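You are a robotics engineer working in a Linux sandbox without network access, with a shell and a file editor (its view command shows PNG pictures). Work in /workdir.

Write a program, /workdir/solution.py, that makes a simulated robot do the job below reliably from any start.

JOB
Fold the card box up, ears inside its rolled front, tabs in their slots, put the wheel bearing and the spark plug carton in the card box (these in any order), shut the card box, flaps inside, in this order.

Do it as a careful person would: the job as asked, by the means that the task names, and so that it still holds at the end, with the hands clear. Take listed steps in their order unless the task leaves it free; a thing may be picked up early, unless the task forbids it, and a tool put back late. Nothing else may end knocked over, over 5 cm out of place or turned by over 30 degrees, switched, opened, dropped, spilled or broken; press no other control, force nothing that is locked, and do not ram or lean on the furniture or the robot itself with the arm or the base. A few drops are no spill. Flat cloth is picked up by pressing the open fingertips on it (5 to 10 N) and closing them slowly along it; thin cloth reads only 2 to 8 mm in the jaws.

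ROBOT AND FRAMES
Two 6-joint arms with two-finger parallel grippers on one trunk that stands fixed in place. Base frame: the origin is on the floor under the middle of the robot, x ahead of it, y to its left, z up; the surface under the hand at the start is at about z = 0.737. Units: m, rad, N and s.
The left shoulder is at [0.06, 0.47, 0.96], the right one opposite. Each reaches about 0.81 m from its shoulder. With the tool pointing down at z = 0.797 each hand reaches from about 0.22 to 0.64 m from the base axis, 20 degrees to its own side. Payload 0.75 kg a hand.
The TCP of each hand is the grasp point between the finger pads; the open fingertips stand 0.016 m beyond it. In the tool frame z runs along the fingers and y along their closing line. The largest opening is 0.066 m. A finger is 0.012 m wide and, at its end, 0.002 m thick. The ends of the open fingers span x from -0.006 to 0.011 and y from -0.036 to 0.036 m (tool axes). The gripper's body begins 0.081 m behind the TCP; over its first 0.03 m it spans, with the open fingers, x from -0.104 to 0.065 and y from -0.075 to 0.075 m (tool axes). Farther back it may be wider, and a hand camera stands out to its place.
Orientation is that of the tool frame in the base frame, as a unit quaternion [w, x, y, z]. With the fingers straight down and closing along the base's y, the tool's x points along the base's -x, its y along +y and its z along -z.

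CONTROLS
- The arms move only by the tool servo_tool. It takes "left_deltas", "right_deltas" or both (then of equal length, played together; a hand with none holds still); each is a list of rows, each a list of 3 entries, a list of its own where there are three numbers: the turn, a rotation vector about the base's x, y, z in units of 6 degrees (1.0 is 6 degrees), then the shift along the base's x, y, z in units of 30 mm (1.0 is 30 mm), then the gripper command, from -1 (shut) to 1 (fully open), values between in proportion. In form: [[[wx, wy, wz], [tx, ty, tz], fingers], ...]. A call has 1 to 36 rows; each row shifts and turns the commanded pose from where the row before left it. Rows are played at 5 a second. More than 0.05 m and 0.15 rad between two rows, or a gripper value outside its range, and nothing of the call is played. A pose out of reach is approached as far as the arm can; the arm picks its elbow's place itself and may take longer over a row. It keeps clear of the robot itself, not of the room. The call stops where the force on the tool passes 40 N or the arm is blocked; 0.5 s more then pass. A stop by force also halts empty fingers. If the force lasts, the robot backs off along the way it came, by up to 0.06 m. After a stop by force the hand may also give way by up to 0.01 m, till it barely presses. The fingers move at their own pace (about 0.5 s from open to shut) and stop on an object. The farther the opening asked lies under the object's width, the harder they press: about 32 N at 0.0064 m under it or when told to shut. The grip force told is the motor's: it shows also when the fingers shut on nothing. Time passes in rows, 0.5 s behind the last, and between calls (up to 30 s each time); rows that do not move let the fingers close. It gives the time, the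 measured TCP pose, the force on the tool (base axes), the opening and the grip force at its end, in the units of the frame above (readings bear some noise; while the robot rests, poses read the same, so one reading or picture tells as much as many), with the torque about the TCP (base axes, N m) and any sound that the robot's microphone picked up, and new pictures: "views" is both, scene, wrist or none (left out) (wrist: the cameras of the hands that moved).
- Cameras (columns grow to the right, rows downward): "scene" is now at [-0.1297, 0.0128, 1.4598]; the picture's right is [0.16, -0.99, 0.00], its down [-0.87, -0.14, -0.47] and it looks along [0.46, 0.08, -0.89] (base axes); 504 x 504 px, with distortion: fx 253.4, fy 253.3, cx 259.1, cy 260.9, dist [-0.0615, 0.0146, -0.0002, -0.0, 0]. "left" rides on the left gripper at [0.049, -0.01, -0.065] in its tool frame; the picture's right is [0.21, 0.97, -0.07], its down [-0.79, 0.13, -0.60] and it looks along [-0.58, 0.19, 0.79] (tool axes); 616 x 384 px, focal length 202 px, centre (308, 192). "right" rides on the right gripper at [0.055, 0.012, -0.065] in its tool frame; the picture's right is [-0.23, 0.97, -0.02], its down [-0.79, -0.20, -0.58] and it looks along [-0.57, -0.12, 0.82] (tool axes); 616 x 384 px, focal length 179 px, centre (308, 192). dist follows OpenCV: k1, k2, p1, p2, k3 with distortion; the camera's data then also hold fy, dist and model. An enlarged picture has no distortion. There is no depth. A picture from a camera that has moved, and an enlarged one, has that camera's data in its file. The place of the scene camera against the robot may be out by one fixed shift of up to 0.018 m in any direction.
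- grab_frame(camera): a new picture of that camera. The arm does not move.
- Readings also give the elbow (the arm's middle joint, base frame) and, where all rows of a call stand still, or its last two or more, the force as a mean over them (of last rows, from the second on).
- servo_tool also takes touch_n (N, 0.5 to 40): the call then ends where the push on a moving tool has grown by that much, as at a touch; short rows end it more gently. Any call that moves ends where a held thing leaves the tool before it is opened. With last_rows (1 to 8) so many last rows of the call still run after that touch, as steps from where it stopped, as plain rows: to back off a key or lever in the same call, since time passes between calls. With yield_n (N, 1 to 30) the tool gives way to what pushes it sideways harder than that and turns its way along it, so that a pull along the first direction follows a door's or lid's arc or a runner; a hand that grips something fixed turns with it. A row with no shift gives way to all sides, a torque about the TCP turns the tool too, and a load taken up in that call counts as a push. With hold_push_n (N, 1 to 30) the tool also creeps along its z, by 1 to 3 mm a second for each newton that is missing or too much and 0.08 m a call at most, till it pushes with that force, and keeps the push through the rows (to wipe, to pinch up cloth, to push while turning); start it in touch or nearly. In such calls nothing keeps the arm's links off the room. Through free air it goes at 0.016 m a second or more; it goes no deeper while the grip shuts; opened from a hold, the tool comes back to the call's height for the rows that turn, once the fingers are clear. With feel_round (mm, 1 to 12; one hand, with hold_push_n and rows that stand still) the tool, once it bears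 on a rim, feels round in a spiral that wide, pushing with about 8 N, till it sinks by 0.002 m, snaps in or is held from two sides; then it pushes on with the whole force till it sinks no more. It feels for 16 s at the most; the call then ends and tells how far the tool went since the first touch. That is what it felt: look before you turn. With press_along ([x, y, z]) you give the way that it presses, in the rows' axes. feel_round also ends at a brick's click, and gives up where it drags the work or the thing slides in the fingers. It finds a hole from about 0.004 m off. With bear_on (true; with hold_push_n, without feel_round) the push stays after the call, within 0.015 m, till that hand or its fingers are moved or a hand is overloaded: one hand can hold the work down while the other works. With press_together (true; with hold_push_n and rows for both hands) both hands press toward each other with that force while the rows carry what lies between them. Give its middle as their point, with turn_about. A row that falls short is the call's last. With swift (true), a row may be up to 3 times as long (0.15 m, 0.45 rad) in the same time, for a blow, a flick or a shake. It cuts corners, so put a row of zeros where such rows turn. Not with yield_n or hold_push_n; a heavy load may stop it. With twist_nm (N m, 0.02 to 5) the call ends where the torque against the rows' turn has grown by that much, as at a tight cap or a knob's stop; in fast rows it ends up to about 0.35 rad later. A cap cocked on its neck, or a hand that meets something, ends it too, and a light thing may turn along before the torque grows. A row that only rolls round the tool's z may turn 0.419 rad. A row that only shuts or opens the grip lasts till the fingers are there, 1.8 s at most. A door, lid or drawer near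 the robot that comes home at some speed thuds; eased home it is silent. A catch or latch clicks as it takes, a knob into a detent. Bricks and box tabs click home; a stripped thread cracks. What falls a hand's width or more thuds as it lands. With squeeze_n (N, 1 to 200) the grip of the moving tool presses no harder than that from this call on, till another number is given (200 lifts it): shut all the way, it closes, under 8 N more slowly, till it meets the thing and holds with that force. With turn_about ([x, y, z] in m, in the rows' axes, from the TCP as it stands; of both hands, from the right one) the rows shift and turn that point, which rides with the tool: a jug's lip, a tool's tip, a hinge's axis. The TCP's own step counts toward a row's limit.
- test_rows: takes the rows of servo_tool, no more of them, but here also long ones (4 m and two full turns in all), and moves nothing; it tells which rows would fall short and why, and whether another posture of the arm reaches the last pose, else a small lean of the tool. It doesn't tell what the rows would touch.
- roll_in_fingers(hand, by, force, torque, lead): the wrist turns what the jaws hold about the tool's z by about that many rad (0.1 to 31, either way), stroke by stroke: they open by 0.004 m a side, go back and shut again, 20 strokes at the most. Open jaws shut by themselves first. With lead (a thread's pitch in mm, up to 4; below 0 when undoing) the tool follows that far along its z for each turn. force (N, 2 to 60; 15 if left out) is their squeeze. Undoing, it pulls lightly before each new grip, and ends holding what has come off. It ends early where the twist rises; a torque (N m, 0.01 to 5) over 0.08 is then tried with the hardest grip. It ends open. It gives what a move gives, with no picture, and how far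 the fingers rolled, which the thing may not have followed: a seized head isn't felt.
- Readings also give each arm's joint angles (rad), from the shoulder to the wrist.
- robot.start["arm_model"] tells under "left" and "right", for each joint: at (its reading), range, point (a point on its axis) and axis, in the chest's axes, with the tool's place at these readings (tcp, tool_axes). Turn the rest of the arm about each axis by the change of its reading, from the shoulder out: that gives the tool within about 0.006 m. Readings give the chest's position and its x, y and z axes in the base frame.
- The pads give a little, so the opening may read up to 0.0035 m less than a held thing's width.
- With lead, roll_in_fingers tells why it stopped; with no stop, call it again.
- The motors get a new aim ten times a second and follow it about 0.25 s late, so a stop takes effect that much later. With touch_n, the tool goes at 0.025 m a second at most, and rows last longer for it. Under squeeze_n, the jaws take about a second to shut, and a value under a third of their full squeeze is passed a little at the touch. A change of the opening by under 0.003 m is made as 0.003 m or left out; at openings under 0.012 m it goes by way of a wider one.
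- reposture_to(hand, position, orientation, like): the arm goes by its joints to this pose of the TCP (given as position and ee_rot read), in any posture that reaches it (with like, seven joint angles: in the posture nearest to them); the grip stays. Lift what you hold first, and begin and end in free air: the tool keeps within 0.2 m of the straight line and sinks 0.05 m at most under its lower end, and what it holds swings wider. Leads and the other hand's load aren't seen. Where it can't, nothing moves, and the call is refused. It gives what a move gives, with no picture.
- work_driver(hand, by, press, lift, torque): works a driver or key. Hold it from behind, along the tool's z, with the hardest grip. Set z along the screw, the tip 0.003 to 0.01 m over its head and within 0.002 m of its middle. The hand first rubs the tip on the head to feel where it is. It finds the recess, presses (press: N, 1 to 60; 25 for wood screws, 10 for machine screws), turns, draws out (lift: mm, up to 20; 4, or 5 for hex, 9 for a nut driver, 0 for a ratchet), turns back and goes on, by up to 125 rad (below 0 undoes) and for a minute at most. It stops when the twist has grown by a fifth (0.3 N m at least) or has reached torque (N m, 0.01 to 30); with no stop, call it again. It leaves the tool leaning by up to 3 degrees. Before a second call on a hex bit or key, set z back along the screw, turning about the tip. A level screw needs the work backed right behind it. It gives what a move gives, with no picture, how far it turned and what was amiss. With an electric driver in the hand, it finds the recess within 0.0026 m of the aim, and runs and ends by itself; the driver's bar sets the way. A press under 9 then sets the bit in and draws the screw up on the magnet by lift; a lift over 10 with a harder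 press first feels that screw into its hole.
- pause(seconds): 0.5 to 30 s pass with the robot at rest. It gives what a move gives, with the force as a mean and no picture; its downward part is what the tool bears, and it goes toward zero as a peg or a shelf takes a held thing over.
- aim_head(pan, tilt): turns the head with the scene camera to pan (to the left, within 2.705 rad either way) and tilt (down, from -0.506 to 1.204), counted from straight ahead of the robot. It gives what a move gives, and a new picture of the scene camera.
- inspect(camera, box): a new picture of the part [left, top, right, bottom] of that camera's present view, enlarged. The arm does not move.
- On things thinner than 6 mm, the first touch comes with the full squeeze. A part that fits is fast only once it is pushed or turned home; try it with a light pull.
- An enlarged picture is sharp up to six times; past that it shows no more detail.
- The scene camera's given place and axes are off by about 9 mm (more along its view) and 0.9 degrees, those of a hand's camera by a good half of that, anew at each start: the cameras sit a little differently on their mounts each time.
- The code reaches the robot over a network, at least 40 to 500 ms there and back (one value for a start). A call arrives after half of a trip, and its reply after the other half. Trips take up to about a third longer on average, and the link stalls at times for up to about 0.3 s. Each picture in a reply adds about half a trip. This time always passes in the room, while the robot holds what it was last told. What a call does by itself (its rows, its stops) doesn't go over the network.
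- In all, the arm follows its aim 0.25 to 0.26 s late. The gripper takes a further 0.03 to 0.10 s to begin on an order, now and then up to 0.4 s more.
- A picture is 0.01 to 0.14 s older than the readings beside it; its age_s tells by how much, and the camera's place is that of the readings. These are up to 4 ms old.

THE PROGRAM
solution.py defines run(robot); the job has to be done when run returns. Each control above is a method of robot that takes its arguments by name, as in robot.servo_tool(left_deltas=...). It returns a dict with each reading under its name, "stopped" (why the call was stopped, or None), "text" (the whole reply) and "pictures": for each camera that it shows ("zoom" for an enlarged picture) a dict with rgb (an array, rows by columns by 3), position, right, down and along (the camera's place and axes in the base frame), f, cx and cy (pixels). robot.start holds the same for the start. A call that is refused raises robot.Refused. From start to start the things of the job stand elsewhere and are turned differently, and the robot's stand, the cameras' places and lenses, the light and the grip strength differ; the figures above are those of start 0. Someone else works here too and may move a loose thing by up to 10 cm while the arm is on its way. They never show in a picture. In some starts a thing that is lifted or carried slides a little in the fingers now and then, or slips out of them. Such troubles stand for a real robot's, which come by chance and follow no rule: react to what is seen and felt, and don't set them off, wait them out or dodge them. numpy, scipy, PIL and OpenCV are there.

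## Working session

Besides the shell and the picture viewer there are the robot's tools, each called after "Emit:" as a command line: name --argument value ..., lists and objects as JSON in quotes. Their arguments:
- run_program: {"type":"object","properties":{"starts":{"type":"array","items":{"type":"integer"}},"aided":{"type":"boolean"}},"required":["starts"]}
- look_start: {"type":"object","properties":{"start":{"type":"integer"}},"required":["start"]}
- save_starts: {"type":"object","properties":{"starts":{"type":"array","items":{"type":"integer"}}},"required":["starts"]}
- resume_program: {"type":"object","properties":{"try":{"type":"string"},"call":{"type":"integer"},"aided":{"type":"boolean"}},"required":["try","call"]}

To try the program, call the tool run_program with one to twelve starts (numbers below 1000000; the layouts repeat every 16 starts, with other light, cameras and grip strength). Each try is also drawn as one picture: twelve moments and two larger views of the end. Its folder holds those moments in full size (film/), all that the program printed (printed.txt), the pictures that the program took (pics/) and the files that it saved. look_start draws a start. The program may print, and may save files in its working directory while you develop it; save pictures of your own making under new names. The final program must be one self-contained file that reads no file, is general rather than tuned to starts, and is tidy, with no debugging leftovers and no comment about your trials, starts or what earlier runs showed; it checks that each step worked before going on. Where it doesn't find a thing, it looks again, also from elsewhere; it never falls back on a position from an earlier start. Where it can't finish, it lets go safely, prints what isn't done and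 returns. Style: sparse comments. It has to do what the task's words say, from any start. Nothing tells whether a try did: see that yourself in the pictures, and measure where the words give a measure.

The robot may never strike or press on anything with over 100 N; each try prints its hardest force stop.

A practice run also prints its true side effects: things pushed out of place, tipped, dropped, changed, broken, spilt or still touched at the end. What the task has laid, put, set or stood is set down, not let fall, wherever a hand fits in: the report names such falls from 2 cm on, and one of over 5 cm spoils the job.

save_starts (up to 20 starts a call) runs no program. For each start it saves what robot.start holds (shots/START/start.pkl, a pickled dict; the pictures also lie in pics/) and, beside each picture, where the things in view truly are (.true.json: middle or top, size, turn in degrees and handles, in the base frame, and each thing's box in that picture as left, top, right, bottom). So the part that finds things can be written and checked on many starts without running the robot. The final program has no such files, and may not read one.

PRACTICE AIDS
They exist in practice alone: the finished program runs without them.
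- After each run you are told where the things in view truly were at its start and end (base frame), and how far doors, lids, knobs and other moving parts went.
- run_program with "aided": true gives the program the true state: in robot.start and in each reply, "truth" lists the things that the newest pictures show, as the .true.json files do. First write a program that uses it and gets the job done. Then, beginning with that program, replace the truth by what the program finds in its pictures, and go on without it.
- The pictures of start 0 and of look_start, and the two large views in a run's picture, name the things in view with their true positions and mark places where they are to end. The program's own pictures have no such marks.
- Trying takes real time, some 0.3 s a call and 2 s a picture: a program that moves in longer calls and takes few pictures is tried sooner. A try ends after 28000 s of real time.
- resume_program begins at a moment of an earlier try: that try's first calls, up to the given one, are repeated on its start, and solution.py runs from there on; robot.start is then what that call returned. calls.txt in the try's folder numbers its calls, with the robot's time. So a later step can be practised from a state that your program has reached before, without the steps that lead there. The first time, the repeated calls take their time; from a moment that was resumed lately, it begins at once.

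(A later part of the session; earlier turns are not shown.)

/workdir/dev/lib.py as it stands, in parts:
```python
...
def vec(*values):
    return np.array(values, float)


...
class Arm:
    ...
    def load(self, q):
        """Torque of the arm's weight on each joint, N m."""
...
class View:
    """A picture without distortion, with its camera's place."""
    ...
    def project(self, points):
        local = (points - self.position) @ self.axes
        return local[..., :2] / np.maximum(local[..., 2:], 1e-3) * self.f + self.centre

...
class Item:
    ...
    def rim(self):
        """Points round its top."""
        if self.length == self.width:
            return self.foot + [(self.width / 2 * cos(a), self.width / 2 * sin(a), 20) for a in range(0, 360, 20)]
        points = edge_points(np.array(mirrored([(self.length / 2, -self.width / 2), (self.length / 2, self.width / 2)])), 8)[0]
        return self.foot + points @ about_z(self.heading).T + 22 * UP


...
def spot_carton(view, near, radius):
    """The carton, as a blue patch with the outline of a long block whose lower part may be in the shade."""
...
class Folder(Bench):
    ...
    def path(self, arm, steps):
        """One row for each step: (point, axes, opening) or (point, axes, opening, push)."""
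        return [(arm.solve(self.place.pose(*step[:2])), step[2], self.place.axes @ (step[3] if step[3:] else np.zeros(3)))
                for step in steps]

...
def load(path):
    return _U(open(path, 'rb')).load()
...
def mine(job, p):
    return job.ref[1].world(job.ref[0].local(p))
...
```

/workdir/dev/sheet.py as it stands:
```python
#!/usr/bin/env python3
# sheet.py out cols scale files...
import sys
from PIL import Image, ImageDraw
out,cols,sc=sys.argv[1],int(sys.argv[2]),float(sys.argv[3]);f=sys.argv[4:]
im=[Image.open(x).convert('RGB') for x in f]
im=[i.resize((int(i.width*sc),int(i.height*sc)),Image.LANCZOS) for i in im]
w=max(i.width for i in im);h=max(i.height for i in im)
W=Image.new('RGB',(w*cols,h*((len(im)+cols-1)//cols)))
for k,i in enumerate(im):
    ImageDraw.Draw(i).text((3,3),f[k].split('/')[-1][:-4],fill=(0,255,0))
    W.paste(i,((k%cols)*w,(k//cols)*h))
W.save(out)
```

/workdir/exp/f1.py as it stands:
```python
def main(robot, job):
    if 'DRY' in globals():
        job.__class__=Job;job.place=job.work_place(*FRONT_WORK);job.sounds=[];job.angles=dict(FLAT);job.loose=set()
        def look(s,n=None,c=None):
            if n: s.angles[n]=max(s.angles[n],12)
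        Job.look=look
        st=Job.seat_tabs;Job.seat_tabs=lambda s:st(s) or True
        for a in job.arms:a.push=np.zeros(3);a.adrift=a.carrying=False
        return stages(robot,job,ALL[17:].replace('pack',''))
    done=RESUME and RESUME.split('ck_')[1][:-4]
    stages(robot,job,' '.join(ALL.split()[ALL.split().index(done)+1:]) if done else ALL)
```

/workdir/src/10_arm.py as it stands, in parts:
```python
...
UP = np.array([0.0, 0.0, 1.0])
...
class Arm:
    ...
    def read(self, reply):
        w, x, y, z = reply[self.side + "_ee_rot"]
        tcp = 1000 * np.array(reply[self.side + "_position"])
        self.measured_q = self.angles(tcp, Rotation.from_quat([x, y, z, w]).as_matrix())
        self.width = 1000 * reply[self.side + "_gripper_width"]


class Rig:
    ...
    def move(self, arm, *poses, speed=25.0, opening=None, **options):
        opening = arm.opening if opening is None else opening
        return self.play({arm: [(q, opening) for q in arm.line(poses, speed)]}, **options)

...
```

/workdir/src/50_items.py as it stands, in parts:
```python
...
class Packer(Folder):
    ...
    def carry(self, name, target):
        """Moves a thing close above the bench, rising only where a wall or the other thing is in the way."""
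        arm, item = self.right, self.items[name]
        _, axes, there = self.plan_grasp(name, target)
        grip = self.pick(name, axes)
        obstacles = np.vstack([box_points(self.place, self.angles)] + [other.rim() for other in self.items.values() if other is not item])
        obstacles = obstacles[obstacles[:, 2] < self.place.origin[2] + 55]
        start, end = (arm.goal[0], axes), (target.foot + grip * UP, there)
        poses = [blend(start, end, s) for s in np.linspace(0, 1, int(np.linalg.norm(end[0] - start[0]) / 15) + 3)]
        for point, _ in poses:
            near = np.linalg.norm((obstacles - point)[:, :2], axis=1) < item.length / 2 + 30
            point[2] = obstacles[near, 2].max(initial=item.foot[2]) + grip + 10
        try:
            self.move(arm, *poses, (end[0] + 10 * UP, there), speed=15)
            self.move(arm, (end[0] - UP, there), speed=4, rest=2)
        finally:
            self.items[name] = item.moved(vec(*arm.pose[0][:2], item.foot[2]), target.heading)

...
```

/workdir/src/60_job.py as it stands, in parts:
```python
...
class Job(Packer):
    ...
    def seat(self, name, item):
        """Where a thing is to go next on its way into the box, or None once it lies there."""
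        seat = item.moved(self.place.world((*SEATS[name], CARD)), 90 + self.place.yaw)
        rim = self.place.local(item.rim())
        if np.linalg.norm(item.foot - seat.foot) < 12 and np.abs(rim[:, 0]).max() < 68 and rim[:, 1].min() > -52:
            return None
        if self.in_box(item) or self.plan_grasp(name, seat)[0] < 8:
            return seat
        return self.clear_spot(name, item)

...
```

```bash
cd /workdir && cat dev/harness.py dev/build.py dev/dry.py s t sh; ls; ls runs 2>/dev/null | tail -8
```

```text
# ================================================================ development harness
import pickle, traceback, sys, types
np.set_printoptions(suppress=True, precision=1, linewidth=220)
_TR = []
def trace(*a):
    s = ' '.join('%.2f' % x if isinstance(x, (float, np.floating)) else ' '.join(str(x).split()) for x in a)
    if _SPY:
        with open('trace.txt', 'a') as f: f.write('[%d] %s\n' % (_SPY[0].n, s))
    else: print(s)
_SPY = []
SHORT = {'left side':'nS','right side':'fS','left front ear':'nFE','right front ear':'fFE','left back ear':'nBE','right back ear':'fBE','front wall':'FW','wall top':'WT','inner wall':'IW','back wall':'BW','lid':'LID','left lid wing':'nW','right lid wing':'fW','lid flap':'FL'}
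class Spy:
    def __init__(self, robot, n):
        self.r, self.n, self.start, self.Refused, self.log, self.last = robot, n, robot.start, robot.Refused, [], robot.start
        self.known = set()
    def __getattr__(self, name):
        f = getattr(self.r, name)
        def call(**kw):
            self.n += 1
            r = f(**kw)
            if name in ('inspect', 'grab_frame') and 'truth' in r and getattr(self, 'still', False):
                r['truth'] = list({x['name']: x for x in (self.last.get('truth') or []) + r['truth']}.values())
            self.last, self.still = r, name in ('inspect', 'grab_frame')
            self.log.append((self.n, name, kw, {k: v for k, v in r.items() if k != 'pictures'}))
            extra = [l for l in r['text'].splitlines() if not l.startswith(('clock', 'left_', 'right_', 'chest', 'head pan', 'left joints', 'right joints', 'taken')) and 'of its own' not in l]
            if extra: trace('TEXT', extra)
            return r
        return call
def truth(tag=''):
    t = _SPY[0].last.get('truth')
    if not t: return
    T = {x['name']: x for x in t}
    b = T.get('card box')
    trace('TRUE', tag, 't=%s' % _SPY[0].last.get('clock'), b and (np.round(np.array(b['centre']) * 1000).astype(int).tolist(), b['yaw'], b['tilt']), ' '.join('%s=%d' % (s, round(T['card box ' + k]['now'])) for k, s in SHORT.items() if 'card box ' + k in T and abs(T['card box ' + k]['now']) > 1.6), '?' + ','.join(s for k, s in SHORT.items() if 'card box ' + k not in T))
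def where(job, arm, tag=''):
    trace('AT', tag, arm.side[0], job.place.local(arm.pose[0]), 'err', (arm.pose[0] - arm.goal[0]) @ job.place.axes, 'w %.1f' % arm.width)
class _P(pickle.Pickler):
    def persistent_id(self, o):
        if isinstance(o, Spy): return 'robot'
        if isinstance(o, type) and globals().get(o.__name__) is o and o is not Rotation: return 'class ' + o.__name__
class _U(pickle.Unpickler):
    def persistent_load(self, i):
        return (_SPY[0] if _SPY else None) if i == 'robot' else globals()[i[6:]]
def checkpoint(job, tag):
    with open('ck_%s.pkl' % tag, 'wb') as f: _P(f).dump((_SPY[0].n, job))
    trace('CHECKPOINT', tag)
def keep(tag, *things):
    with open('k%03d_%s.pkl' % (_SPY[0].n, tag), 'wb') as f: _P(f).dump((things, _SPY[0].last.get('truth')))
def load(path):
    return _U(open(path, 'rb')).load()
def run(robot):
    global RESUME
    spy = Spy(robot, 0); _SPY.append(spy)
    try:
        job = None
        if RESUME and robot.start['clock'] > 0:
            def off(p):
                r = load(p)[1].reply
                return sum(np.abs(np.subtract(r[k], robot.start[k])).sum() for k in ('left_position', 'right_position', 'left_ee_rot', 'right_ee_rot')) + 1e-4 * abs(r['clock'] - robot.start['clock'])
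            RESUME = min(RESUME, key=off)
            spy.n, job = load(RESUME)
        else: RESUME = None
        main(spy, job)
    except Exception:
        trace('EXC', [(f.name, f.lineno) for f in traceback.extract_tb(sys.exc_info()[2])][1:], repr(sys.exc_info()[1])[:200])
    truth('end')
    pickle.dump(spy.log, open('log.pkl', 'wb'))
def balls(arm, q, opening):
    _, elbow, wrist, tcp, R = arm.links(q)
    B = []
    for s in (1, -1):
        for z, r, x, y in ((11, 4, 3, 1), (0, 6, 2, 3), (-15, 9, 1, 6), (-32, 12, 0, 10), (-52, 16, 0, 14)):
            B.append((x, s * (y + opening / 2), z, r))
    for y in (-58, -30, 0, 30, 58): B.append((0, y, -94, 23))
    B += [(-10, 0, -130, 30), (-45, 0, -112, 24), (-82, 0, -105, 27), (52, 12 * arm.sign, -65, 14), (0, 0, -165, 30), (0, 0, -200, 32)]
    B = np.array(B, float); B[:, :3] = B[:, :3] @ R.T + tcp
    return np.vstack([B] + [[*(wrist + (elbow - wrist) * t), 28] for t in (.12, .25, .38, .5)])
def gap(A, B):
    d = np.linalg.norm(A[:, None, :3] - B[None, :, :3], axis=-1) - A[:, None, 3] - B[None, :, 3]
    i, j = np.unravel_index(d.argmin(), d.shape)
    return round(float(d.min())), int(i), int(j)
def room(A, z):
    plate = np.hypot(np.maximum(A[:, 0] - 172, 0), np.maximum(np.abs(A[:, 2] - 820) - 14, 0)) - A[:, 3]
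    return 'table %d plate %d xmax %d' % ((A[10:, 2] - A[10:, 3]).min() - z, plate.min(), (A[:, 0] + A[:, 3]).max())
def check(job, L=None, R=None, wl=0, wr=0, tag=''):
    out = [tag]; S = []
    for arm, pose, w in ((job.left, L, wl), (job.right, R, wr)):
        if pose is None: continue
        q = arm.solve(job.place.pose(*pose)); S.append(balls(arm, q, w))
        out += [arm.side[0], 'ok ' if arm.reaches(job.place.pose(*pose)) else 'BAD', q.round().astype(int).tolist(), room(S[-1], job.place.origin[2]), '|']
    if len(S) == 2: out += ['gap', gap(*S)]
    print(*out)
def snap(job, tag='', at=(0, 20, 30), r=190):
    v = job.zoom(job.place.world(at), r); truth(tag); return v
def true_place():
    T = {x['name']: x for x in _SPY[0].last['truth']}
    M = [((0, 0), T['card box']['centre'])] if 'card box' in T else []
    for k, p in (('left side', (-81.5, 0)), ('right side', (81.5, 0)), ('front wall', (0, -71.5)), ('back wall', (0, 71.5))):
        if 'card box ' + k in T: M.append((p, T['card box ' + k]['pivot']))
    if 'card box lid' in T and abs(T.get('card box back wall', {'now': 9})['now']) < 3: M.append(((0, 120.5), T['card box lid']['pivot']))
    a = np.array([m[0] for m in M], float); b = 1000 * np.array([m[1] for m in M])
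    za, zb = (a - a.mean(0)) @ (1, 1j), (b[:, :2] - b[:, :2].mean(0)) @ (1, 1j)
    yaw = np.degrees(np.angle(np.sum(zb * za.conj())))
    return Place(b.mean(0) - about_z(yaw) @ vec(*a.mean(0), 1.5), yaw)
def cheat(job, off=(-1.4, 3.6, 0), dyaw=0.5):
    if 'DRY' in globals(): return
    job.note(job.robot.grab_frame(camera='scene')) if False else job.robot.grab_frame(camera='scene')
    p = true_place(); assert len(_SPY[0].last['truth']) > 8; o = p.origin + off; o[2] = job.place.origin[2]
    trace('cheat', job.place.local(o), p.yaw + dyaw - job.place.yaw); job.place = Place(o, p.yaw + dyaw)
def true_pose():
    T = {x['name']: x for x in _SPY[0].last.get('truth') or []}
    n = sum('card box ' + k in T for k in ('left side', 'right side', 'front wall', 'back wall')) + ('card box' in T)
    if n >= 3: return true_place()
    if 'card box' in T: return Place(1000 * np.array(T['card box']['centre']) - (0, 0, 1.5), T['card box']['yaw'])
def learn_offset(job):
    if 'DRY' in globals() or 'truth' not in _SPY[0].last: return
    job.zoom(job.place.world((0, 0, 0)), 130)
    p = true_pose(); job.ref = p, job.place
    trace('offset', job.place.origin - p.origin, job.place.yaw - p.yaw)
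def mine(job, p):
    return job.ref[1].world(job.ref[0].local(p))
def judge(job, views, before, sought, share):
    p = true_pose(); A = true_angles(_SPY[0].last.get('truth')); truth('look')
    new = p and hasattr(job, 'ref') and Place(mine(job, p.origin), p.yaw + job.ref[1].yaw - job.ref[0].yaw)
    keep('look', views, before, sought, set(job.loose), new)
    e = new and np.append(new.local(job.place.origin)[:2], job.place.yaw - new.yaw)
    bad = ' '.join('%s%+d' % (NICK[k], round(job.angles[k] - a)) for k, a in A.items() if abs(job.angles[k] - a) > (4.5 if k == sought else 8))
    if not A and sought: bad = '%s=%d' % (NICK[sought], job.angles[sought])
    if bad or share < .55 or (new and np.abs(e * (1, 1, 2)).max() > 2.6): trace('  SEEN %.2f' % share, e, bad)
def judge_item(job, name, item, tag):
    t = {x['name']: x for x in _SPY[0].last.get('truth') or []}.get({'bearing': 'wheel bearing', 'carton': 'spark plug carton'}[name])
    trace('item', name, tag, item and item.foot[:2], item and t and (item.foot - mine(job, 1000 * np.array(t['centre'])))[:2])
def stages(robot, job, names):
    if job is None: job = Job(robot)
    job.__class__ = Job
    for n in names.split():
        getattr(job, n)(); checkpoint(job, n)
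ALL = 'prepare position sides front_ears front back_ears lid_flaps lid_up pack shut'
KEY = {'nS':('side',-1),'fS':('side',1),'nFE':('front ear',-1),'fFE':('front ear',1),'nBE':('back ear',-1),'fBE':('back ear',1),'FW':'front','WT':'top','IW':'inner','BW':'back','LID':'lid','nW':('wing',-1),'fW':('wing',1),'FL':'flap'}
NICK = {v: k for k, v in KEY.items()}
def true_angles(t):
    return {KEY[SHORT[x['name'][9:]]]: x['now'] for x in t or [] if x['name'][9:] in SHORT}
def overlay(v, place, angles):
    im = cv2.resize(v.rgb, None, fx=2, fy=2)
    n, p, px, nr, good = match_edges(v, place, angles, 2)
    F = list(panel_frames(place, angles).values())
    for i, q, g in zip(n, p, good):
        u = 2 * v.project(F[i][0] @ q + F[i][1]) + .5
        cv2.circle(im, tuple(np.round(u).astype(int).tolist()), 1, (0, 255, 0) if g else (255, 0, 255), -1)
    return im
#!/usr/bin/env python3
# build.py experiment.py [run[:start] checkpoint]
import sys,glob,os,re
src=''.join(open(f).read() for f in sorted(glob.glob('/workdir/src/*.py')))+open('/workdir/dev/harness.py').read()
open('/workdir/dev/lib.py','w').write(src+'\nRESUME=None\n')
if len(sys.argv)>1:
    res=[]
    for run,tag in zip(sys.argv[2::2],sys.argv[3::2]):
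        r,_,s=run.partition(':')
        for d in sorted(glob.glob('/workdir/runs/%03d_start%s'%(int(r),s or '*'))):
            m=re.search(r'\[(\d+)\] CHECKPOINT %s\n'%tag,open(d+'/trace.txt').read())
            if m: res.append(d+'/ck_%s.pkl'%tag);print('resume',os.path.basename(d),m.group(1))
    open('/workdir/solution.py','w').write(src+'\nRESUME=%r\n'%res+open(sys.argv[1]).read())
    compile(open('/workdir/solution.py').read(),'solution.py','exec')
#!/usr/bin/env python3
# kinematic dry run of solution.py
import sys,os,runpy,numpy as np
os.makedirs('/tmp/dry',exist_ok=True);os.chdir('/tmp/dry')
G={'__name__':'sol','DRY':True};exec(compile(open('/workdir/solution.py').read(),'solution.py','exec'),G)
G['RESUME']=G['RESUME'][0];n,job=G['load'](G['RESUME'])
verbose='-v' in sys.argv
class Mock:
    Refused=Exception;start={};n=n;last={}
    def pic(s): return dict(job.head)
    def reply(s): return {'stopped':None,'text':'','pictures':{k:s.pic() for k in('zoom','scene','left','right')},'left_wrist_force':[0,0,0],'right_wrist_force':[0,0,0]}
    def __getattr__(s,k):
        def f(**kw):
            Mock.n+=1
            if k=='servo_tool': report()
            return s.reply()
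        return f
m=Mock();job.robot=m
Q={a.side:[] for a in job.arms};T=[0]
row0=G['Arm'].row
def row(self,q,opening,*a):
    Q[self.side].append((q,opening,np.abs(q-self.q).max()));return row0(self,q,opening,*a)
G['Arm'].row=row
def read(self,r): self.measured_q=self.q;self.width=max(self.opening,2 if self.opening==0 and not self.push.any() else 0)
G['Arm'].read=read
def report():
    n=max(map(len,Q.values()));g=(999,);pl=tb=999;xm=0;T[0]+=n*.2+.8
    for i in range(n):
        S=[G['balls'](a,*(Q[a.side][i][:2] if Q[a.side] else (a.q,a.opening))) for a in job.arms]
        g=min(g,G['gap'](*S))
        for A in S:
            pl=min(pl,(np.hypot(np.maximum(A[:,0]-172,0),np.maximum(np.abs(A[:,2]-820)-14,0))-A[:,3]).min());tb=min(tb,(A[10:,2]-A[10:,3]).min()-job.place.origin[2]);xm=max(xm,(A[:,0]+A[:,3]).max())
    o='';bad=g[0]<20 or pl<12 or tb<8 or xm>600
    for s,v in Q.items():
        if v:
            q=np.array([x[0] for x in v]);j=max(x[2] for x in v);o+=' %s sh<%d el>%d wr %d..%d roll %d..%d dq %d'%(s[0],q[:,1].max(),q[:,2].min(),q[:,4].min(),q[:,4].max(),q[:,5].min(),q[:,5].max(),j)
            bad|=q[:,1].max()>65 or q[:,2].min()<30 or q[:,4].min()<12 or j>15
            v.clear()
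    f=sys._getframe();st=[]
    while f:
        if f.f_code.co_filename=='solution.py': st.append(f.f_code.co_name)
        f=f.f_back
    if bad or verbose: print('%s[%d] %s rows %d gap %s plate %d table %d xmax %d'%('!' if bad else ' ',Mock.n,'<'.join(st[1:-1][-3:]),n,g,pl,tb,xm)+o)
for k in('trace','truth','checkpoint','where','keep'): G[k]=lambda *a,**kw:None
try: G['main'](m,job)
except G['Failed'] as e:
    import traceback;print('FAILED',Mock.n,e,[f.name for f in traceback.extract_tb(e.__traceback__)][2:-2])
print('dry done, %d s'%T[0])
#!/usr/bin/env python3
# s [run]: one short summary for each start
import sys,glob,re,time,os
runs=sorted(glob.glob('/workdir/runs/*'))
n=int(sys.argv[1]) if sys.argv[1:] else int(os.path.basename(runs[-1])[:3])
for d in sorted(glob.glob('/workdir/runs/%03d_start*'%n)):
    o=[]
    for l in open(d+'/trace.txt'):
        c,_,l=l.rstrip().partition(' ');l=re.sub(r'[][(),]','',l)
        if l.startswith('bent'): o.append('='.join(l.split()[1:]))
        elif l.startswith(('trouble','EXC','TEXT','SEEN','note')): o.append(c+re.sub(r' +',' ',l.replace('; the commanded pose is now the measured one',''))[:200]+';')
        elif l.startswith('gripped'): o.append('grip'+c)
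    print('==',os.path.basename(d),time.strftime('%d_%H:%M'),' '.join(o))
#!/usr/bin/env python3
# t [run] [start] [from_call]: compact traces; hinge angles only where they changed
import sys,glob,re,time,os
a=sys.argv[1:]
runs=sorted(glob.glob('/workdir/runs/*'))
n=int(a[0]) if a and a[0]!='.' else int(os.path.basename(runs[-1])[:3])
first=int(a[2]) if len(a)>2 else 0; last=int(a[3]) if len(a)>3 else 9999
for d in sorted(glob.glob('/workdir/runs/%03d_start%s'%(n,a[1] if len(a)>1 and a[1]!='.' else '*'))):
    print('==',os.path.basename(d),time.strftime('%d_%H:%M'))
    H={};pose=None
    for l in open(d+'/trace.txt'):
        l=l.rstrip();c=int(l[1:l.index(']')])
        m=re.match(r'(\[\d+\]) TRUE (.*?) ?t=\S+ (\(.*\)|None) (.*?) ?\?(.*)',l)
        if m:
            now=dict((k,int(v)) for k,v in (x.split('=') for x in m[4].split()));unk=m[5].split(',');o=[]
            for k in 'nS fS nFE fFE nBE fBE FW WT IW BW LID nW fW FL'.split():
                if k not in unk and abs(now.get(k,0)-H.get(k,0))>1: H[k]=now.get(k,0);o.append('%s=%d'%(k,H[k]))
            if m[3]!=pose and m[3]!='None': pose=m[3];o.insert(0,pose.replace('.0',''))
            if not o and m[2] in('','look'): continue
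            l=' '.join([m[1],m[2]]+o)
        if (' AT ' in l or 'landed' in l) and not os.environ.get('V'): continue
        if first<=c<=last: print(re.sub(r'[][(),]','',l))
#!/bin/bash
# sh N cols scale [pattern]: last N pictures of the newest run
d=$(ls -d /workdir/runs/* | tail -1)
python3 /workdir/dev/sheet.py /workdir/v/a.png $2 $3 $(ls $d/pics/*${4:-zoom}.png | sort -V | tail -$1)
dev
exp
pics
runs
s
sh
shots
solution.py
src
start0
t
v
047_start0
047_start1
047_start8
047_start9
048_start11
048_start2
048_start7
049_start7
```

```bash
cd /workdir && ./t 48 7 470 | cut -c1-170 | head -50; ./t 48 11 460 | cut -c1-170 | head -50; ls runs/048_start7/pics | sort -V | tail -12; ls runs/048_start11/pics | sort -V | tail -12
```

```text
== 048_start7 04_17:08
473 look 391 -22 741 -1 0 BW=45 LID=14
473 CHECKPOINT lid_up
476 item bearing scene  511.4 -129.3  1.2 -0.4
477 item carton scene  444.6 -230.6 -0.7 -1. 
478 item bearing scene  511.4 -129.3  1.2 -0.4
478 grasp 60 60 8 0 0.03
478 grasp 60 60 8 0 0.03
480 item bearing hand  510.4 -129.3  0.2 -0.4
483 gripped bearing 52.20 54.00
489 look 387 -18 741 -2 0
491 item bearing scene 373.4 -17.4  0.4 -0. 
492 item carton scene  444.7 -230.6 -0.6 -1. 
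492 grasp 15.39 88.71 8 0 0.24
492 grasp 15.39 88.71 8 0 0.24
494 item carton hand  444. -230.2 -1.3 -0.6
497 gripped carton 24.80 23.80
503 look 388 -16 741 -1 0
507 EXC 'main' 1755 'stages' 1729 'pack' 1577 'bring' 1313 'find' 1237 Failed'the carton is not in sight'
507 end
== 048_start11 04_17:08
461 gripped bearing 47.30 48.00
469 item bearing scene 369.5 -27.1  0.1 -0.7
470 item carton scene  508.4 -128.3  1.5 -0.3
470 grasp 15.05 91.01 8 0 0.25
470 grasp 15.05 91.01 8 0 0.25
472 item carton hand  509.3 -128.5  2.3 -0.5
475 gripped carton 21.60 21.76
481 look 391 -23 741 1 0
485 EXC 'main' 1755 'stages' 1729 'pack' 1577 'bring' 1313 'find' 1237 Failed'the carton is not in sight'
485 end
549_right.json
549_right.png
559_zoom.json
559_zoom.png
560_zoom.json
560_zoom.png
561_zoom.json
561_zoom.png
562_zoom.json
562_zoom.png
563_zoom.json
563_zoom.png
526_right.json
526_right.png
535_zoom.json
535_zoom.png
536_zoom.json
536_zoom.png
537_zoom.json
537_zoom.png
538_zoom.json
538_zoom.png
539_zoom.json
539_zoom.png
```

```bash
cd /workdir && python3 dev/sheet.py v/a.png 3 1.0 runs/048_start7/pics/559_zoom.png runs/048_start11/pics/535_zoom.png $(ls runs/049_start7/pics/*zoom.png | sort -V | sed -n 11p); ls runs/049_start7/pics/*.png | sort -V | head -30 | xargs -n1 basename | tr '\n' ' '
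```

```text
529_right.png 531_zoom.png 532_zoom.png 533_zoom.png 534_zoom.png 536_right.png 545_zoom.png 546_zoom.png 547_zoom.png 548_zoom.png 550_right.png 560_zoom.png 561_zoom.png 562_zoom.png 564_right.png 571_zoom.png 572_zoom.png 573_zoom.png 575_right.png 585_zoom.png 586_zoom.png 587_zoom.png 589_right.png 598_zoom.png 599_zoom.png 601_right.png 608_zoom.png 609_zoom.png 611_right.png 619_zoom.png 
```

View /workdir/v/a.png

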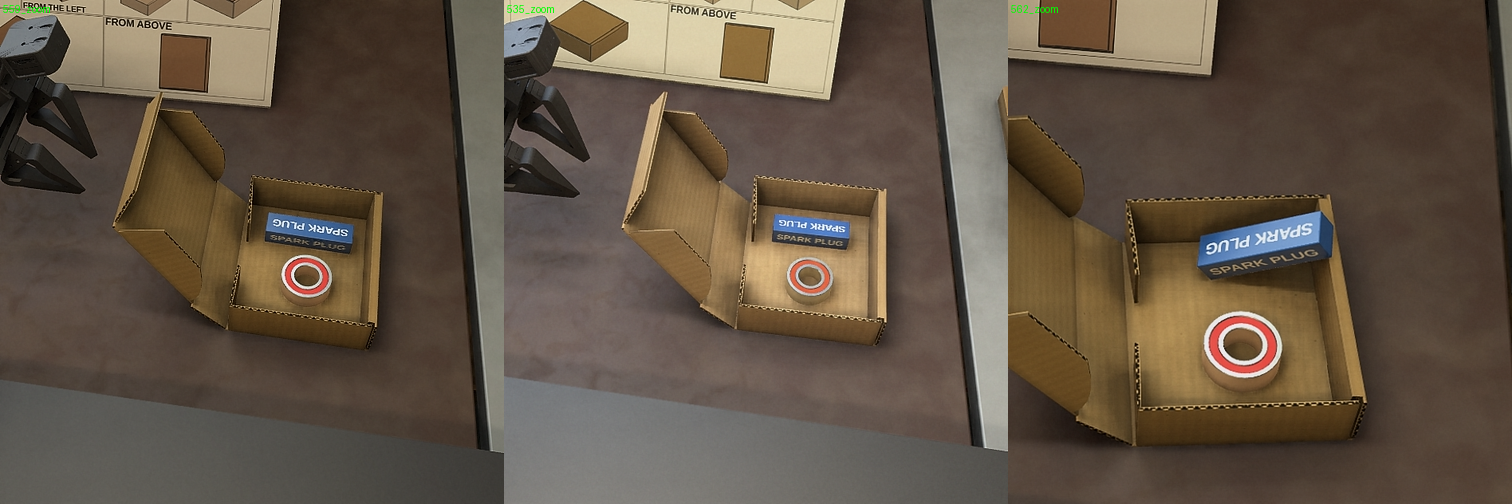

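```bash
cd /workdir && ./t 49 7 470 512 | cut -c1-170; cat > /tmp/q.py <<'E'
import sys; sys.path.insert(0,'/workdir/dev')
from lib import *
import lib
for run in ('048_start7','049_start7'):
    log=pickle.load(open('/workdir/runs/%s/log.pkl'%run,'rb'))
    for n,name,kw,r in log:
        if 493<=n<=503 and name=='servo_tool':
            rows=kw.get('right_deltas')
            T={x['name']:x for x in r.get('truth') or []}
            c=T.get('spark plug carton'); b=T.get('card box')
            print(n,len(rows),np.array(r['right_position'])*1000,r['right_gripper_width'],c and (np.array(c['centre'])*1000,c.get('yaw'),c.get('tilt')), b and (np.array(b['centre'])*1000,b['yaw']))
            if len(rows)>15: print(np.cumsum([x[1] for x in rows],0)[:,1:].T*30)
E
python3 /tmp/q.py
```

```text
== 049_start7 04_17:08
475 look 391 -22 741 -1 0 nS=89 fS=89 nBE=92 fBE=95 BW=45 LID=14 nW=92 fW=98 FL=58
476 item bearing scene  511.4 -129.3  1.2 -0.4
477 item carton scene  443.7 -230.1 -1.7 -0.5
478 item bearing scene  511.4 -129.3  1.2 -0.4
478 grasp 60 60 8 0 0.03
478 grasp 60 60 8 0 0.03
480 item bearing hand  510.4 -129.3  0.2 -0.4
483 gripped bearing 52.20 54.00
489 look 387 -19 741 -2 0 WT=80
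491 item bearing scene 372. -19.8 -0.1 -0.5
492 item carton scene  443.9 -229.8 -1.5 -0.1
492 grasp 15.21 88.73 8 0 0.25
492 grasp 15.21 88.73 8 0 0.25
494 item carton hand  443.5 -230.4 -1.8 -0.8
497 gripped carton 24.80 24.23
503 look 381 5 741 11 0
505 item carton scene 454.3 -8.6 18.4 -2.9
505 grasp 110.57 101.55 16 0 1.45
507 item carton hand 454.3 -8.6 18.4 -2.9
510 gripped carton 4.30 22.25
510 trouble the carton is not in the jaws
493 9 [ 442.4 -235.3  839.6] 0.0659 (array([ 440., -234.,  750.]), 15.0, 0) (array([387., -18., 741.]), -2.0)
494 5 [ 443.1 -235.3  809.1] 0.0659 (array([ 440., -234.,  750.]), 15.0, 0) (array([387., -18., 741.]), -2.0)
495 4 [ 442.7 -235.5  785.1] 0.044 (array([ 440., -234.,  750.]), 15.0, 0) (array([387., -18., 741.]), -2.0)
496 7 [ 442.  -235.1  757.9] 0.044 (array([ 440., -234.,  750.]), 15.0, 0) (array([387., -18., 741.]), -2.0)
497 3 [ 441.8 -234.7  756.9] 0.0248 (array([ 440., -232.,  750.]), 15.0, 0) (array([387., -18., 741.]), -2.0)
498 24 [431.7 -17.3 770.6] 0.0251 (array([430., -17., 753.]), 88.0, 1) (array([386., -16., 741.]), -1.0)
[[  2.6  16.4  30.2  44.   57.8  65.3  68.3  71.3  74.3  84.9  98.6 112.3 126.1 139.8 153.5 167.2 180.8 194.5 208.1 221.7 220.2 220.3 220.4 220.5]
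 [ 24.2  10.3  10.6  10.9  11.1  43.5  56.2  68.8  81.4  62.8  63.2  63.5  63.9  64.2  64.6  65.   65.5  65.9  66.4  66.8  50.2  38.2  26.3  14.3]]
499 5 [432.  -15.8 764.2] 0.0251 (array([430., -17., 753.]), 88.0, 0) (array([386., -16., 741.]), -1.0)
500 3 [431.4 -16.1 764.1] 0.0379 (array([431., -17., 753.]), 88.0, 0) (array([388., -16., 741.]), -1.0)
501 5 [432.2 -15.5 841.8] 0.0379 (array([431., -17., 753.]), 88.0, 0) (array([388., -16., 741.]), -1.0)
502 13 [ 330.4 -343.8 1014.3] 0.0379 (array([431., -17., 753.]), 88.0, 0) (array([388., -16., 741.]), -1.0)
493 9 [ 441.2 -235.   839.8] 0.0659 (array([ 440., -234.,  750.]), 15.0, 0) (array([387., -19., 741.]), -2.0)
494 5 [ 441.6 -234.2  809.4] 0.0659 (array([ 440., -234.,  750.]), 15.0, 0) (array([387., -19., 741.]), -2.0)
495 4 [ 441.6 -234.6  785.6] 0.044 (array([ 440., -234.,  750.]), 15.0, 0) (array([387., -19., 741.]), -2.0)
496 7 [ 441.2 -234.6  758.3] 0.044 (array([ 440., -234.,  750.]), 15.0, 0) (array([387., -19., 741.]), -2.0)
497 3 [ 440.5 -235.3  756.5] 0.0248 (array([ 440., -233.,  750.]), 15.0, 0) (array([387., -19., 741.]), -2.0)
498 24 [432.6 -12.4 780.6] 0.0253 (array([431., -11., 778.]), 88.0, 35) (array([374.,   5., 741.]), 11.0)
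[[  2.7  16.4  30.2  44.1  57.9  65.3  68.4  71.4  74.4  84.9  98.7 112.4 126.2 139.9 153.6 167.3 181.  194.6 208.3 221.9 220.3 220.5 220.6 220.7]
 [ 23.7   9.9  10.2  10.4  10.7  43.1  55.7  68.3  81.   62.4  62.8  63.1  63.5  63.8  64.2  64.6  65.1  65.5  66.   66.4  49.8  37.8  25.9  13.9]]
499 5 [433.  -11.9 774.5] 0.0246 (array([431., -11., 778.]), 88.0, 35) (array([374.,   5., 741.]), 11.0)
500 3 [431.9 -12.4 775.5] 0.0378 (array([435., -10., 777.]), 87.0, 34) (array([381.,   5., 741.]), 11.0)
501 5 [432.2 -15.1 842.3] 0.0378 (array([433., -10., 777.]), 87.0, 33) (array([381.,   5., 741.]), 11.0)
502 13 [ 329.6 -343.8 1014.6] 0.0378 (array([433., -10., 777.]), 87.0, 33) (array([381.,   5., 741.]), 11.0)
```

```bash
cd /workdir && cat >> dev/harness.py <<'E'
def pic_view(path, job):
    import json
    d = json.load(open(path[:-4] + '.json')); d['rgb'] = cv2.imread(path)[..., ::-1].copy()
    v = View(d); v.position, v.axes = v.position + job.scene_fix[0], job.scene_fix[1] @ v.axes
    return v
E
python3 dev/build.py; cat > /tmp/q.py <<'E'
import sys; sys.path.insert(0,'/workdir/dev')
from lib import *
for run,ns,true in (('048_start7',range(559,564),(431,-17,753)),('048_start11',range(535,540),None)):
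    n,job=load('/workdir/runs/%s/ck_lid_up.pkl'%run)
    log=pickle.load(open('/workdir/runs/%s/log.pkl'%run,'rb'))
    for _,_,_,r in log[::-1]:
        T={x['name']:x for x in r.get('truth') or []}
        if 'spark plug carton' in T: break
    t=mine(job,1000*np.array(T['spark plug carton']['centre']))
    for k in ns:
        v=pic_view('/workdir/runs/%s/pics/%d_zoom.png'%(run,k),job)
        it=spot_carton(v,vec(t[0],t[1],job.place.origin[2]+3),100)
        print(run,k,it and (it.foot-t,it.heading,it.width,it.length), v.project(t))
E
python3 /tmp/q.py
```

```text
048_start7 559 (array([ -1.5,  -1.4, -10.5]), np.float64(89.27121639068686), np.float64(23.294417886715667), np.float64(89.90686973489603)) [307.9 232.7]
048_start7 560 (array([ -1.2,  -1.3, -10.5]), np.float64(89.13591974526261), np.float64(23.617392523640202), np.float64(90.76208844643439)) [260.9 240. ]
048_start7 561 (array([ -1.1,  -1.3, -10.5]), np.float64(89.30728259525144), np.float64(22.95338042721953), np.float64(89.90668769407709)) [157.2 214.5]
048_start7 562 (array([ -1.3,  -1. , -10.5]), np.float64(89.2192632095746), np.float64(23.00938877056287), np.float64(89.91535488353055)) [429.6 244. ]
048_start7 563 None [-63.6 174.1]
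048_start11 535 (array([ -0.9,  -0.1, -10.5]), np.float64(90.85566872591036), np.float64(22.121997736029574), np.float64(79.57144487828391)) [305.6 231.8]
048_start11 536 (array([ -0.3,  -0.2, -10.5]), np.float64(91.04391769454283), np.float64(22.133244720445486), np.float64(80.10494137690445)) [259.9 241.8]
048_start11 537 (array([ -1.2,  -0.1, -10.5]), np.float64(91.96529382110378), np.float64(22.042940377236473), np.float64(79.6417193182691)) [169.6 214.7]
048_start11 538 (array([ -0.9,  -0.2, -10.5]), np.float64(91.07017267030206), np.float64(22.766833026486385), np.float64(79.53937321002417)) [436.5 245.5]
048_start11 539 None [-53.4 177.7]
```

```bash
cd /workdir && python3 - <<'E'
import re
p='src/50_items.py'; s=open(p).read()
old=s[s.index("        for point, _ in poses:\n"):s.index("            self.move(arm, (end[0] - UP, there)")]
new='''        path = [start]
        for a, b in zip(poses, poses[1:]):
            near = np.linalg.norm((obstacles - b[0])[:, :2], axis=1) < item.length / 2 + 35
            height = obstacles[near, 2].max(initial=item.foot[2] - 8) + grip + 22
            path += [(vec(*point[:2], height), axes) for point, axes in ((a, b) if abs(height - path[-1][0][2]) > 5 else (b,))]
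        try:
            self.move(arm, *path, (end[0] + 14 * UP, there), speed=14)
'''
s=s.replace(old,new)
open(p,'w').write(s)
p='src/60_job.py'; s=open(p).read()
s=s.replace('''        if np.linalg.norm(item.foot - seat.foot) < 12 and np.abs(rim[:, 0]).max() < 68 and rim[:, 1].min() > -52:
            return None
''','''        if np.all((rim[:, :2] > (-68, -52)) & (rim[:, :2] < (14 if name == "bearing" else 68, 64))):
            return None
''')
open(p,'w').write(s)
E
python3 dev/build.py exp/f1.py 48 lid_up
```

```text
resume 048_start11 451
resume 048_start7 473
```

Emit:
resume_program --try "048_start7" --call 473 --aided true

```text
start 7: the program ran to its end; ended at 1159 s after 59 calls; force stops 0; side effects: none; picture: runs/050_start7/film.png
truly, at the start (base frame, m): card box middle [0.38, 0.123, 0.741], turned -22.0 degrees; wheel bearing middle [0.313, -0.107, 0.749], turned -132.0 degrees; card box inside top [0.38, 0.124, 0.743], turned -22.0 degrees; spark plug carton middle [0.4, -0.128, 0.75], turned 37.0 degrees; card box left side middle [0.281, 0.161, 0.741], turned to -0.0 degrees (shut 90.0, open 0.0); card box inner wall middle [0.325, -0.017, 0.741], turned to 0.0 degrees (shut 90.0, open 0.0); card box left back ear middle [0.316, 0.25, 0.741], turned to 0.0 degrees (shut 90.0, open 0.0); card box wall top middle [0.334, 0.008, 0.741], turned to -0.0 degrees (shut 90.0, open 0.0); card box back wall middle [0.415, 0.212, 0.741], turned to -0.0 degrees (shut 90.0, open 0.0); card box left front ear middle [0.246, 0.071, 0.741], turned to -0.0 degrees (shut 90.0, open 0.0); card box front wall middle [0.344, 0.034, 0.741], turned to -0.0 degrees (shut 90.0, open 0.0); card box right front ear middle [0.442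, -0.007, 0.741], turned to -0.0 degrees (shut 90.0, open 0.0); blue fuse middle [0.476, -0.3, 0.766], turned -97.0 degrees; card box left lid wing middle [0.361, 0.334, 0.741], turned to 0.0 degrees (shut 90.0, open 0.0); card box right side middle [0.478, 0.084, 0.741], turned to -0.0 degrees (shut 90.0, open 0.0); card box lid middle [0.448, 0.296, 0.741], turned to -0.0 degrees (shut 90.0, open 0.0)
truly, at the end (base frame, m): card box middle [0.389, -0.022, 0.741], turned -2.0 degrees; card box inside top [0.389, -0.02, 0.743], turned -2.0 degrees; red fuse middle [0.471, -0.344, 0.766], turned -97.0 degrees; blue fuse middle [0.476, -0.3, 0.766], turned -97.0 degrees; yellow fuse middle [0.529, -0.351, 0.766], turned -97.0 degrees; green fuse middle [0.534, -0.307, 0.766], turned -97.0 degrees; polishing arbor middle [0.353, 0.671, 0.782], turned -88.0 degrees; card box wall top middle [0.387, -0.09, 0.79], turned to 79.6 degrees (shut 90.0, open 0.0); felt wheel middle [0.442, 0.674, 0.775], turned -88.0 degrees; steel flange middle [0.509, 0.639, 0.777], turned -88.0 degrees; fuse rack middle [0.561, -0.333, 0.751], turned -97.0 degrees; brown fuse middle [0.587, -0.359, 0.766], turned -97.0 degrees; card box front wall middle [0.387, -0.093, 0.765], turned to 89.5 degrees (shut 90.0, open 0.0); orange fuse middle [0.592, -0.315, 0.766], turned -97.0 degrees; card box inner wall middle [0.387, -0.086, 0.767], turned to 99.4 degrees (shut 90.0, open 0.0); arbor holder middle [0.446, 0.674, 0.759], turned -88.0 degrees
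truly, parts that move: card box left side turns from 90 (shut) to 0 (open) degrees: -0 at the start, -0 to 89.5 on the way, 89.5 at the end; card box inner wall turns from 90 (shut) to 0 (open) degrees: 0 at the start, 0 to 99.4 on the way, 99.4 at the end; card box left back ear turns from 90 (shut) to 0 (open) degrees: 0 at the start, 0 to 92.8 on the way, 89.4 at the end; card box wall top turns from 90 (shut) to 0 (open) degrees: -0 at the start, -0 to 79.6 on the way, 79.6 at the end; card box back wall turns from 90 (shut) to 0 (open) degrees: -0 at the start, -0 to 90.7 on the way, 87.5 at the end; card box left front ear turns from 90 (shut) to 0 (open) degrees: -0 at the start, -0 to 89.6 on the way, 89.6 at the end; card box front wall turns from 90 (shut) to 0 (open) degrees: -0 at the start, -0 to 89.5 on the way, 89.5 at the end; card box right front ear turns from 90 (shut) to 0 (open) degrees: -0 at the start, -0 to -0 on the way, -0 at the end
```

```bash
cd /workdir && ./t . . 495 | cut -c1-170; ./sh 6 3 1.0
```

```text
== 050_start7 04_17:11
497 gripped carton 24.90 24.10
503 look 389 -19 741 -2 0
503 SEEN 0.55 1.1 0.2 0.2
505 item carton scene 433. -10.9 -1.9 -1.2
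507 look FW=90 IW=99
507 CHECKPOINT pack
511 look 389 -17 741 -2 0
511 SEEN 0.55 0.8 0.1 0.2
514 look 390 -17 741 -2 0 BW=91 LID=59
517 flap in 390 -18 741 -2 0 BW=89 LID=65 FL=117
518 flap down 390 -17 741 -2 0 BW=91 LID=74 FL=114
530 look 389 -22 741 -2 0 BW=88 LID=93 FL=86
532 CHECKPOINT shut
532 end
```

View /workdir/v/a.png

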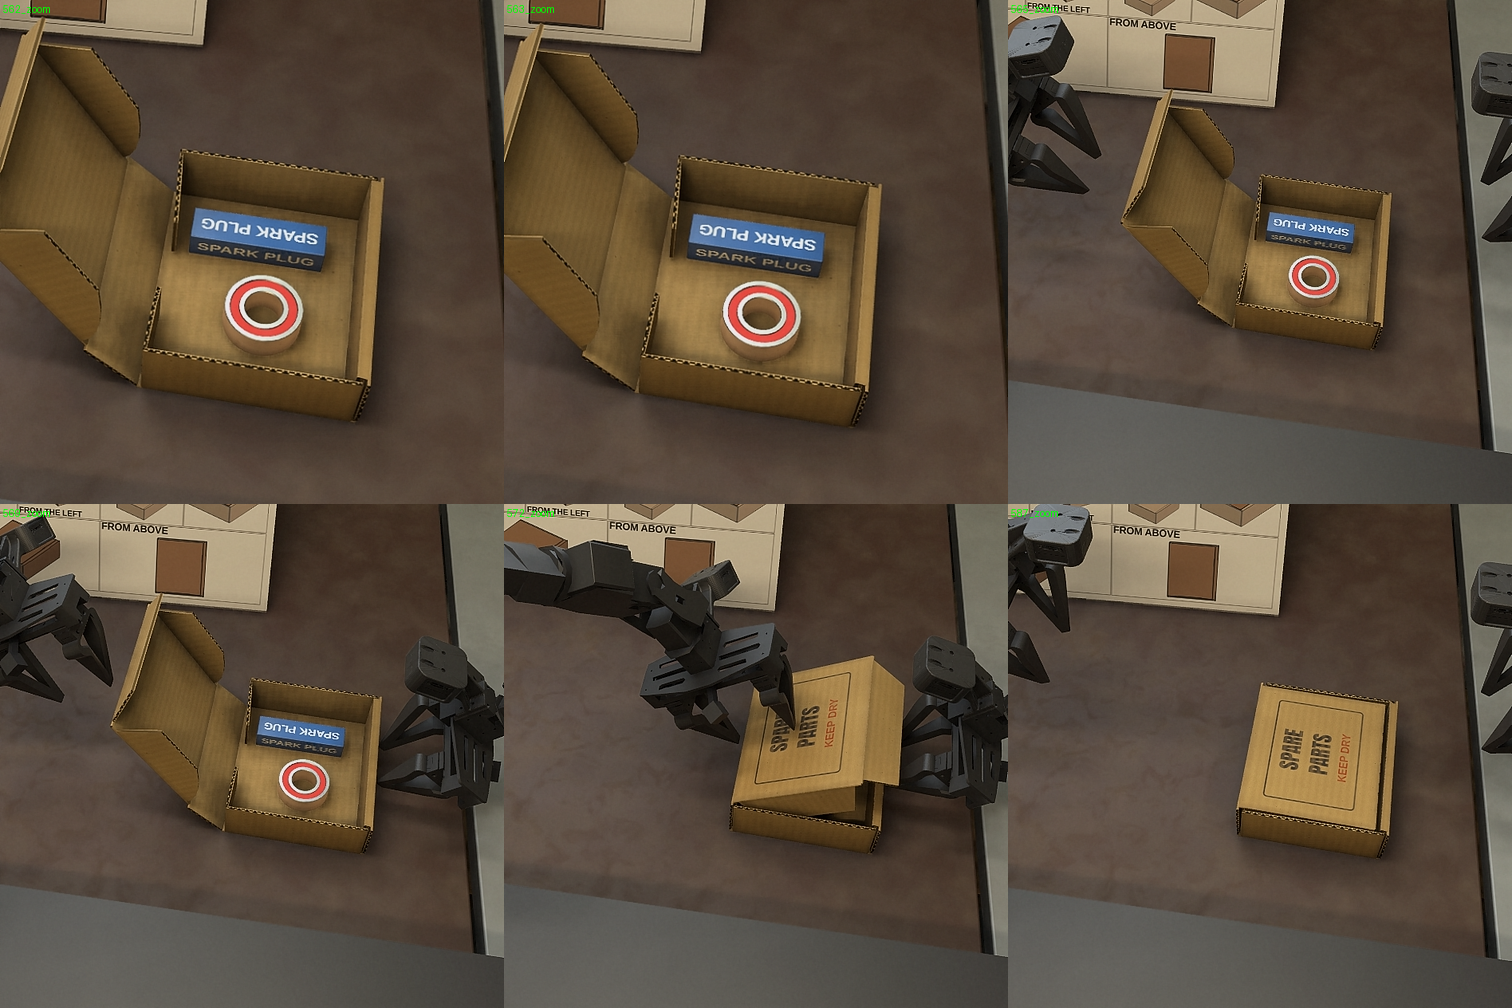

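```bash
cd /workdir && grep -o "fFE=[-0-9]*" runs/048_start7/trace.txt | uniq | tr '\n' ' '; tail -3 runs/050_start7/trace.txt | cut -c1-250; ls runs/050_start7; python3 - <<'E'
import pickle
log=pickle.load(open('/workdir/runs/050_start7/log.pkl','rb'))
for n,_,_,r in log[::-1]:
    T={x['name']:x for x in r.get('truth') or []}
    if 'card box right front ear' in T: print(n,T['card box right front ear']); print(T.get('card box left front ear')); break
E
```

```text
fFE=-28 fFE=-13 fFE=153 fFE=90 fFE=89 fFE=90 [530] TRUE look t=None ([389, -22, 741], -2.0, 0) nS=90 fS=90 FW=90 WT=80 IW=99 BW=88 LID=93 nW=92 fW=97 FL=86 ?nFE,fFE,nBE,fBE
[532] CHECKPOINT shut
[532] TRUE end t=1158.9 ([389, -22, 741], -2.0, 0) FW=90 WT=80 ?nS,fS,nFE,fFE,nBE,fBE,IW,BW,LID,nW,fW,FL
calls.txt
ck_pack.pkl
ck_shut.pkl
film
film.png
k475_look.pkl
k480_item_bearing.pkl
k489_look.pkl
k494_item_carton.pkl
k503_look.pkl
k507_look.pkl
k511_look.pkl
k514_look.pkl
k530_look.pkl
log.pkl
pics
printed.txt
solution.py
trace.txt
```

```bash
cd /workdir && python3 - <<'E'
import pickle
log=pickle.load(open('/workdir/runs/048_start7/log.pkl','rb'))
for n,_,_,r in log[::-1]:
    T={x['name']:x for x in r.get('truth') or []}
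    if 'card box right front ear' in T: print(n,T['card box right front ear']); print(T.get('card box left front ear')); break
E
grep -n "CHECKPOINT" runs/048_start7/trace.txt | cut -c1-60 | tr '\n' ' '; grep "fFE=" runs/048_start7/trace.txt | tail -2 | cut -c1-200
```

```text
501 {'name': 'card box right front ear', 'centre': [0.44, -0.085, 0.766], 'handles': [[0.417, -0.085, 0.762]], 'moves': 'turns', 'axis': [-0.03, 0.0, -1.0], 'pivot': [0.469, -0.085, 0.766], 'now': 89.8, 'shut_open': [90.0, 0.0]}
None
18:[48] CHECKPOINT prepare 23:[100] CHECKPOINT position 59:[195] CHECKPOINT sides 72:[239] CHECKPOINT front_ears 98:[303] CHECKPOINT front 107:[344] CHECKPOINT back_ears 153:[445] CHECKPOINT lid_flaps 160:[473] CHECKPOINT lid_up [463] TRUE over t=1016.8 ([391, -22, 741], -2.0, 0) nS=89 nFE=90 fFE=90 nBE=92 FW=90 WT=80 IW=99 BW=91 LID=32 nW=92 fW=98 FL=58 ?fS,fBE
[473] TRUE look t=None ([391, -22, 741], -1.0, 0) fS=89 nFE=90 fFE=90 FW=90 WT=80 IW=99 BW=45 LID=14 nW=92 fW=98 FL=58 ?nS,nBE,fBE
```

View /workdir/runs/050_start7/film.png

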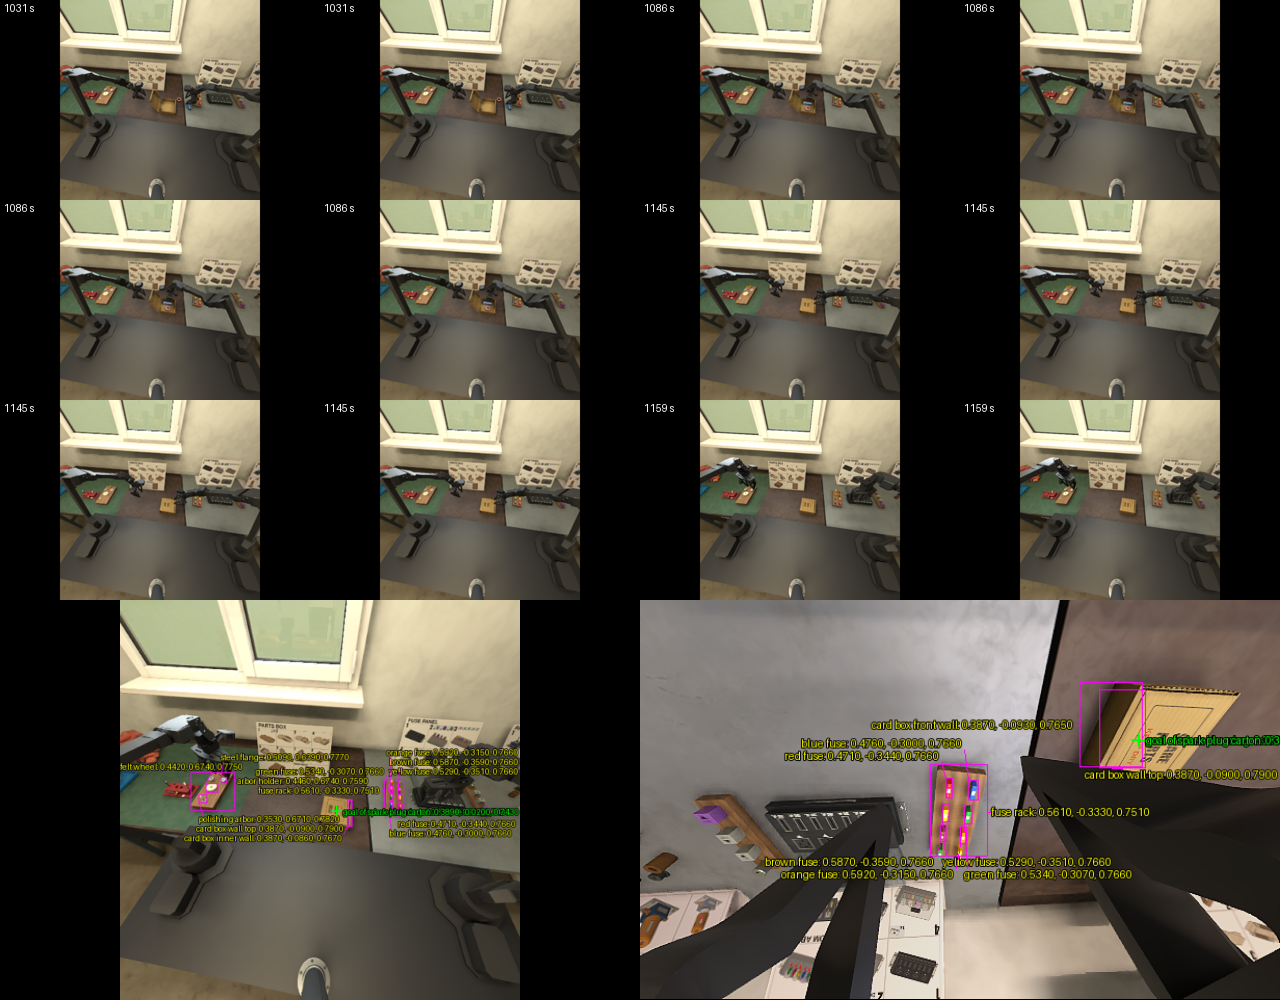

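```bash
cd /workdir && ls runs | head -5; ls runs/001*/pics runs/002*/pics | head -40; ls v pics | head -40
```

```text
002_start1
003_start12
004_start4
005_start4
006_start4
runs/002_start1/pics:
000_left.json
000_left.png
000_right.json
000_right.png
000_scene.json
000_scene.png
pics:

v:
a.png
all0.png
all1.png
rect.npy
res.npyls: cannot access 'runs/001*/pics': No such file or directory
```

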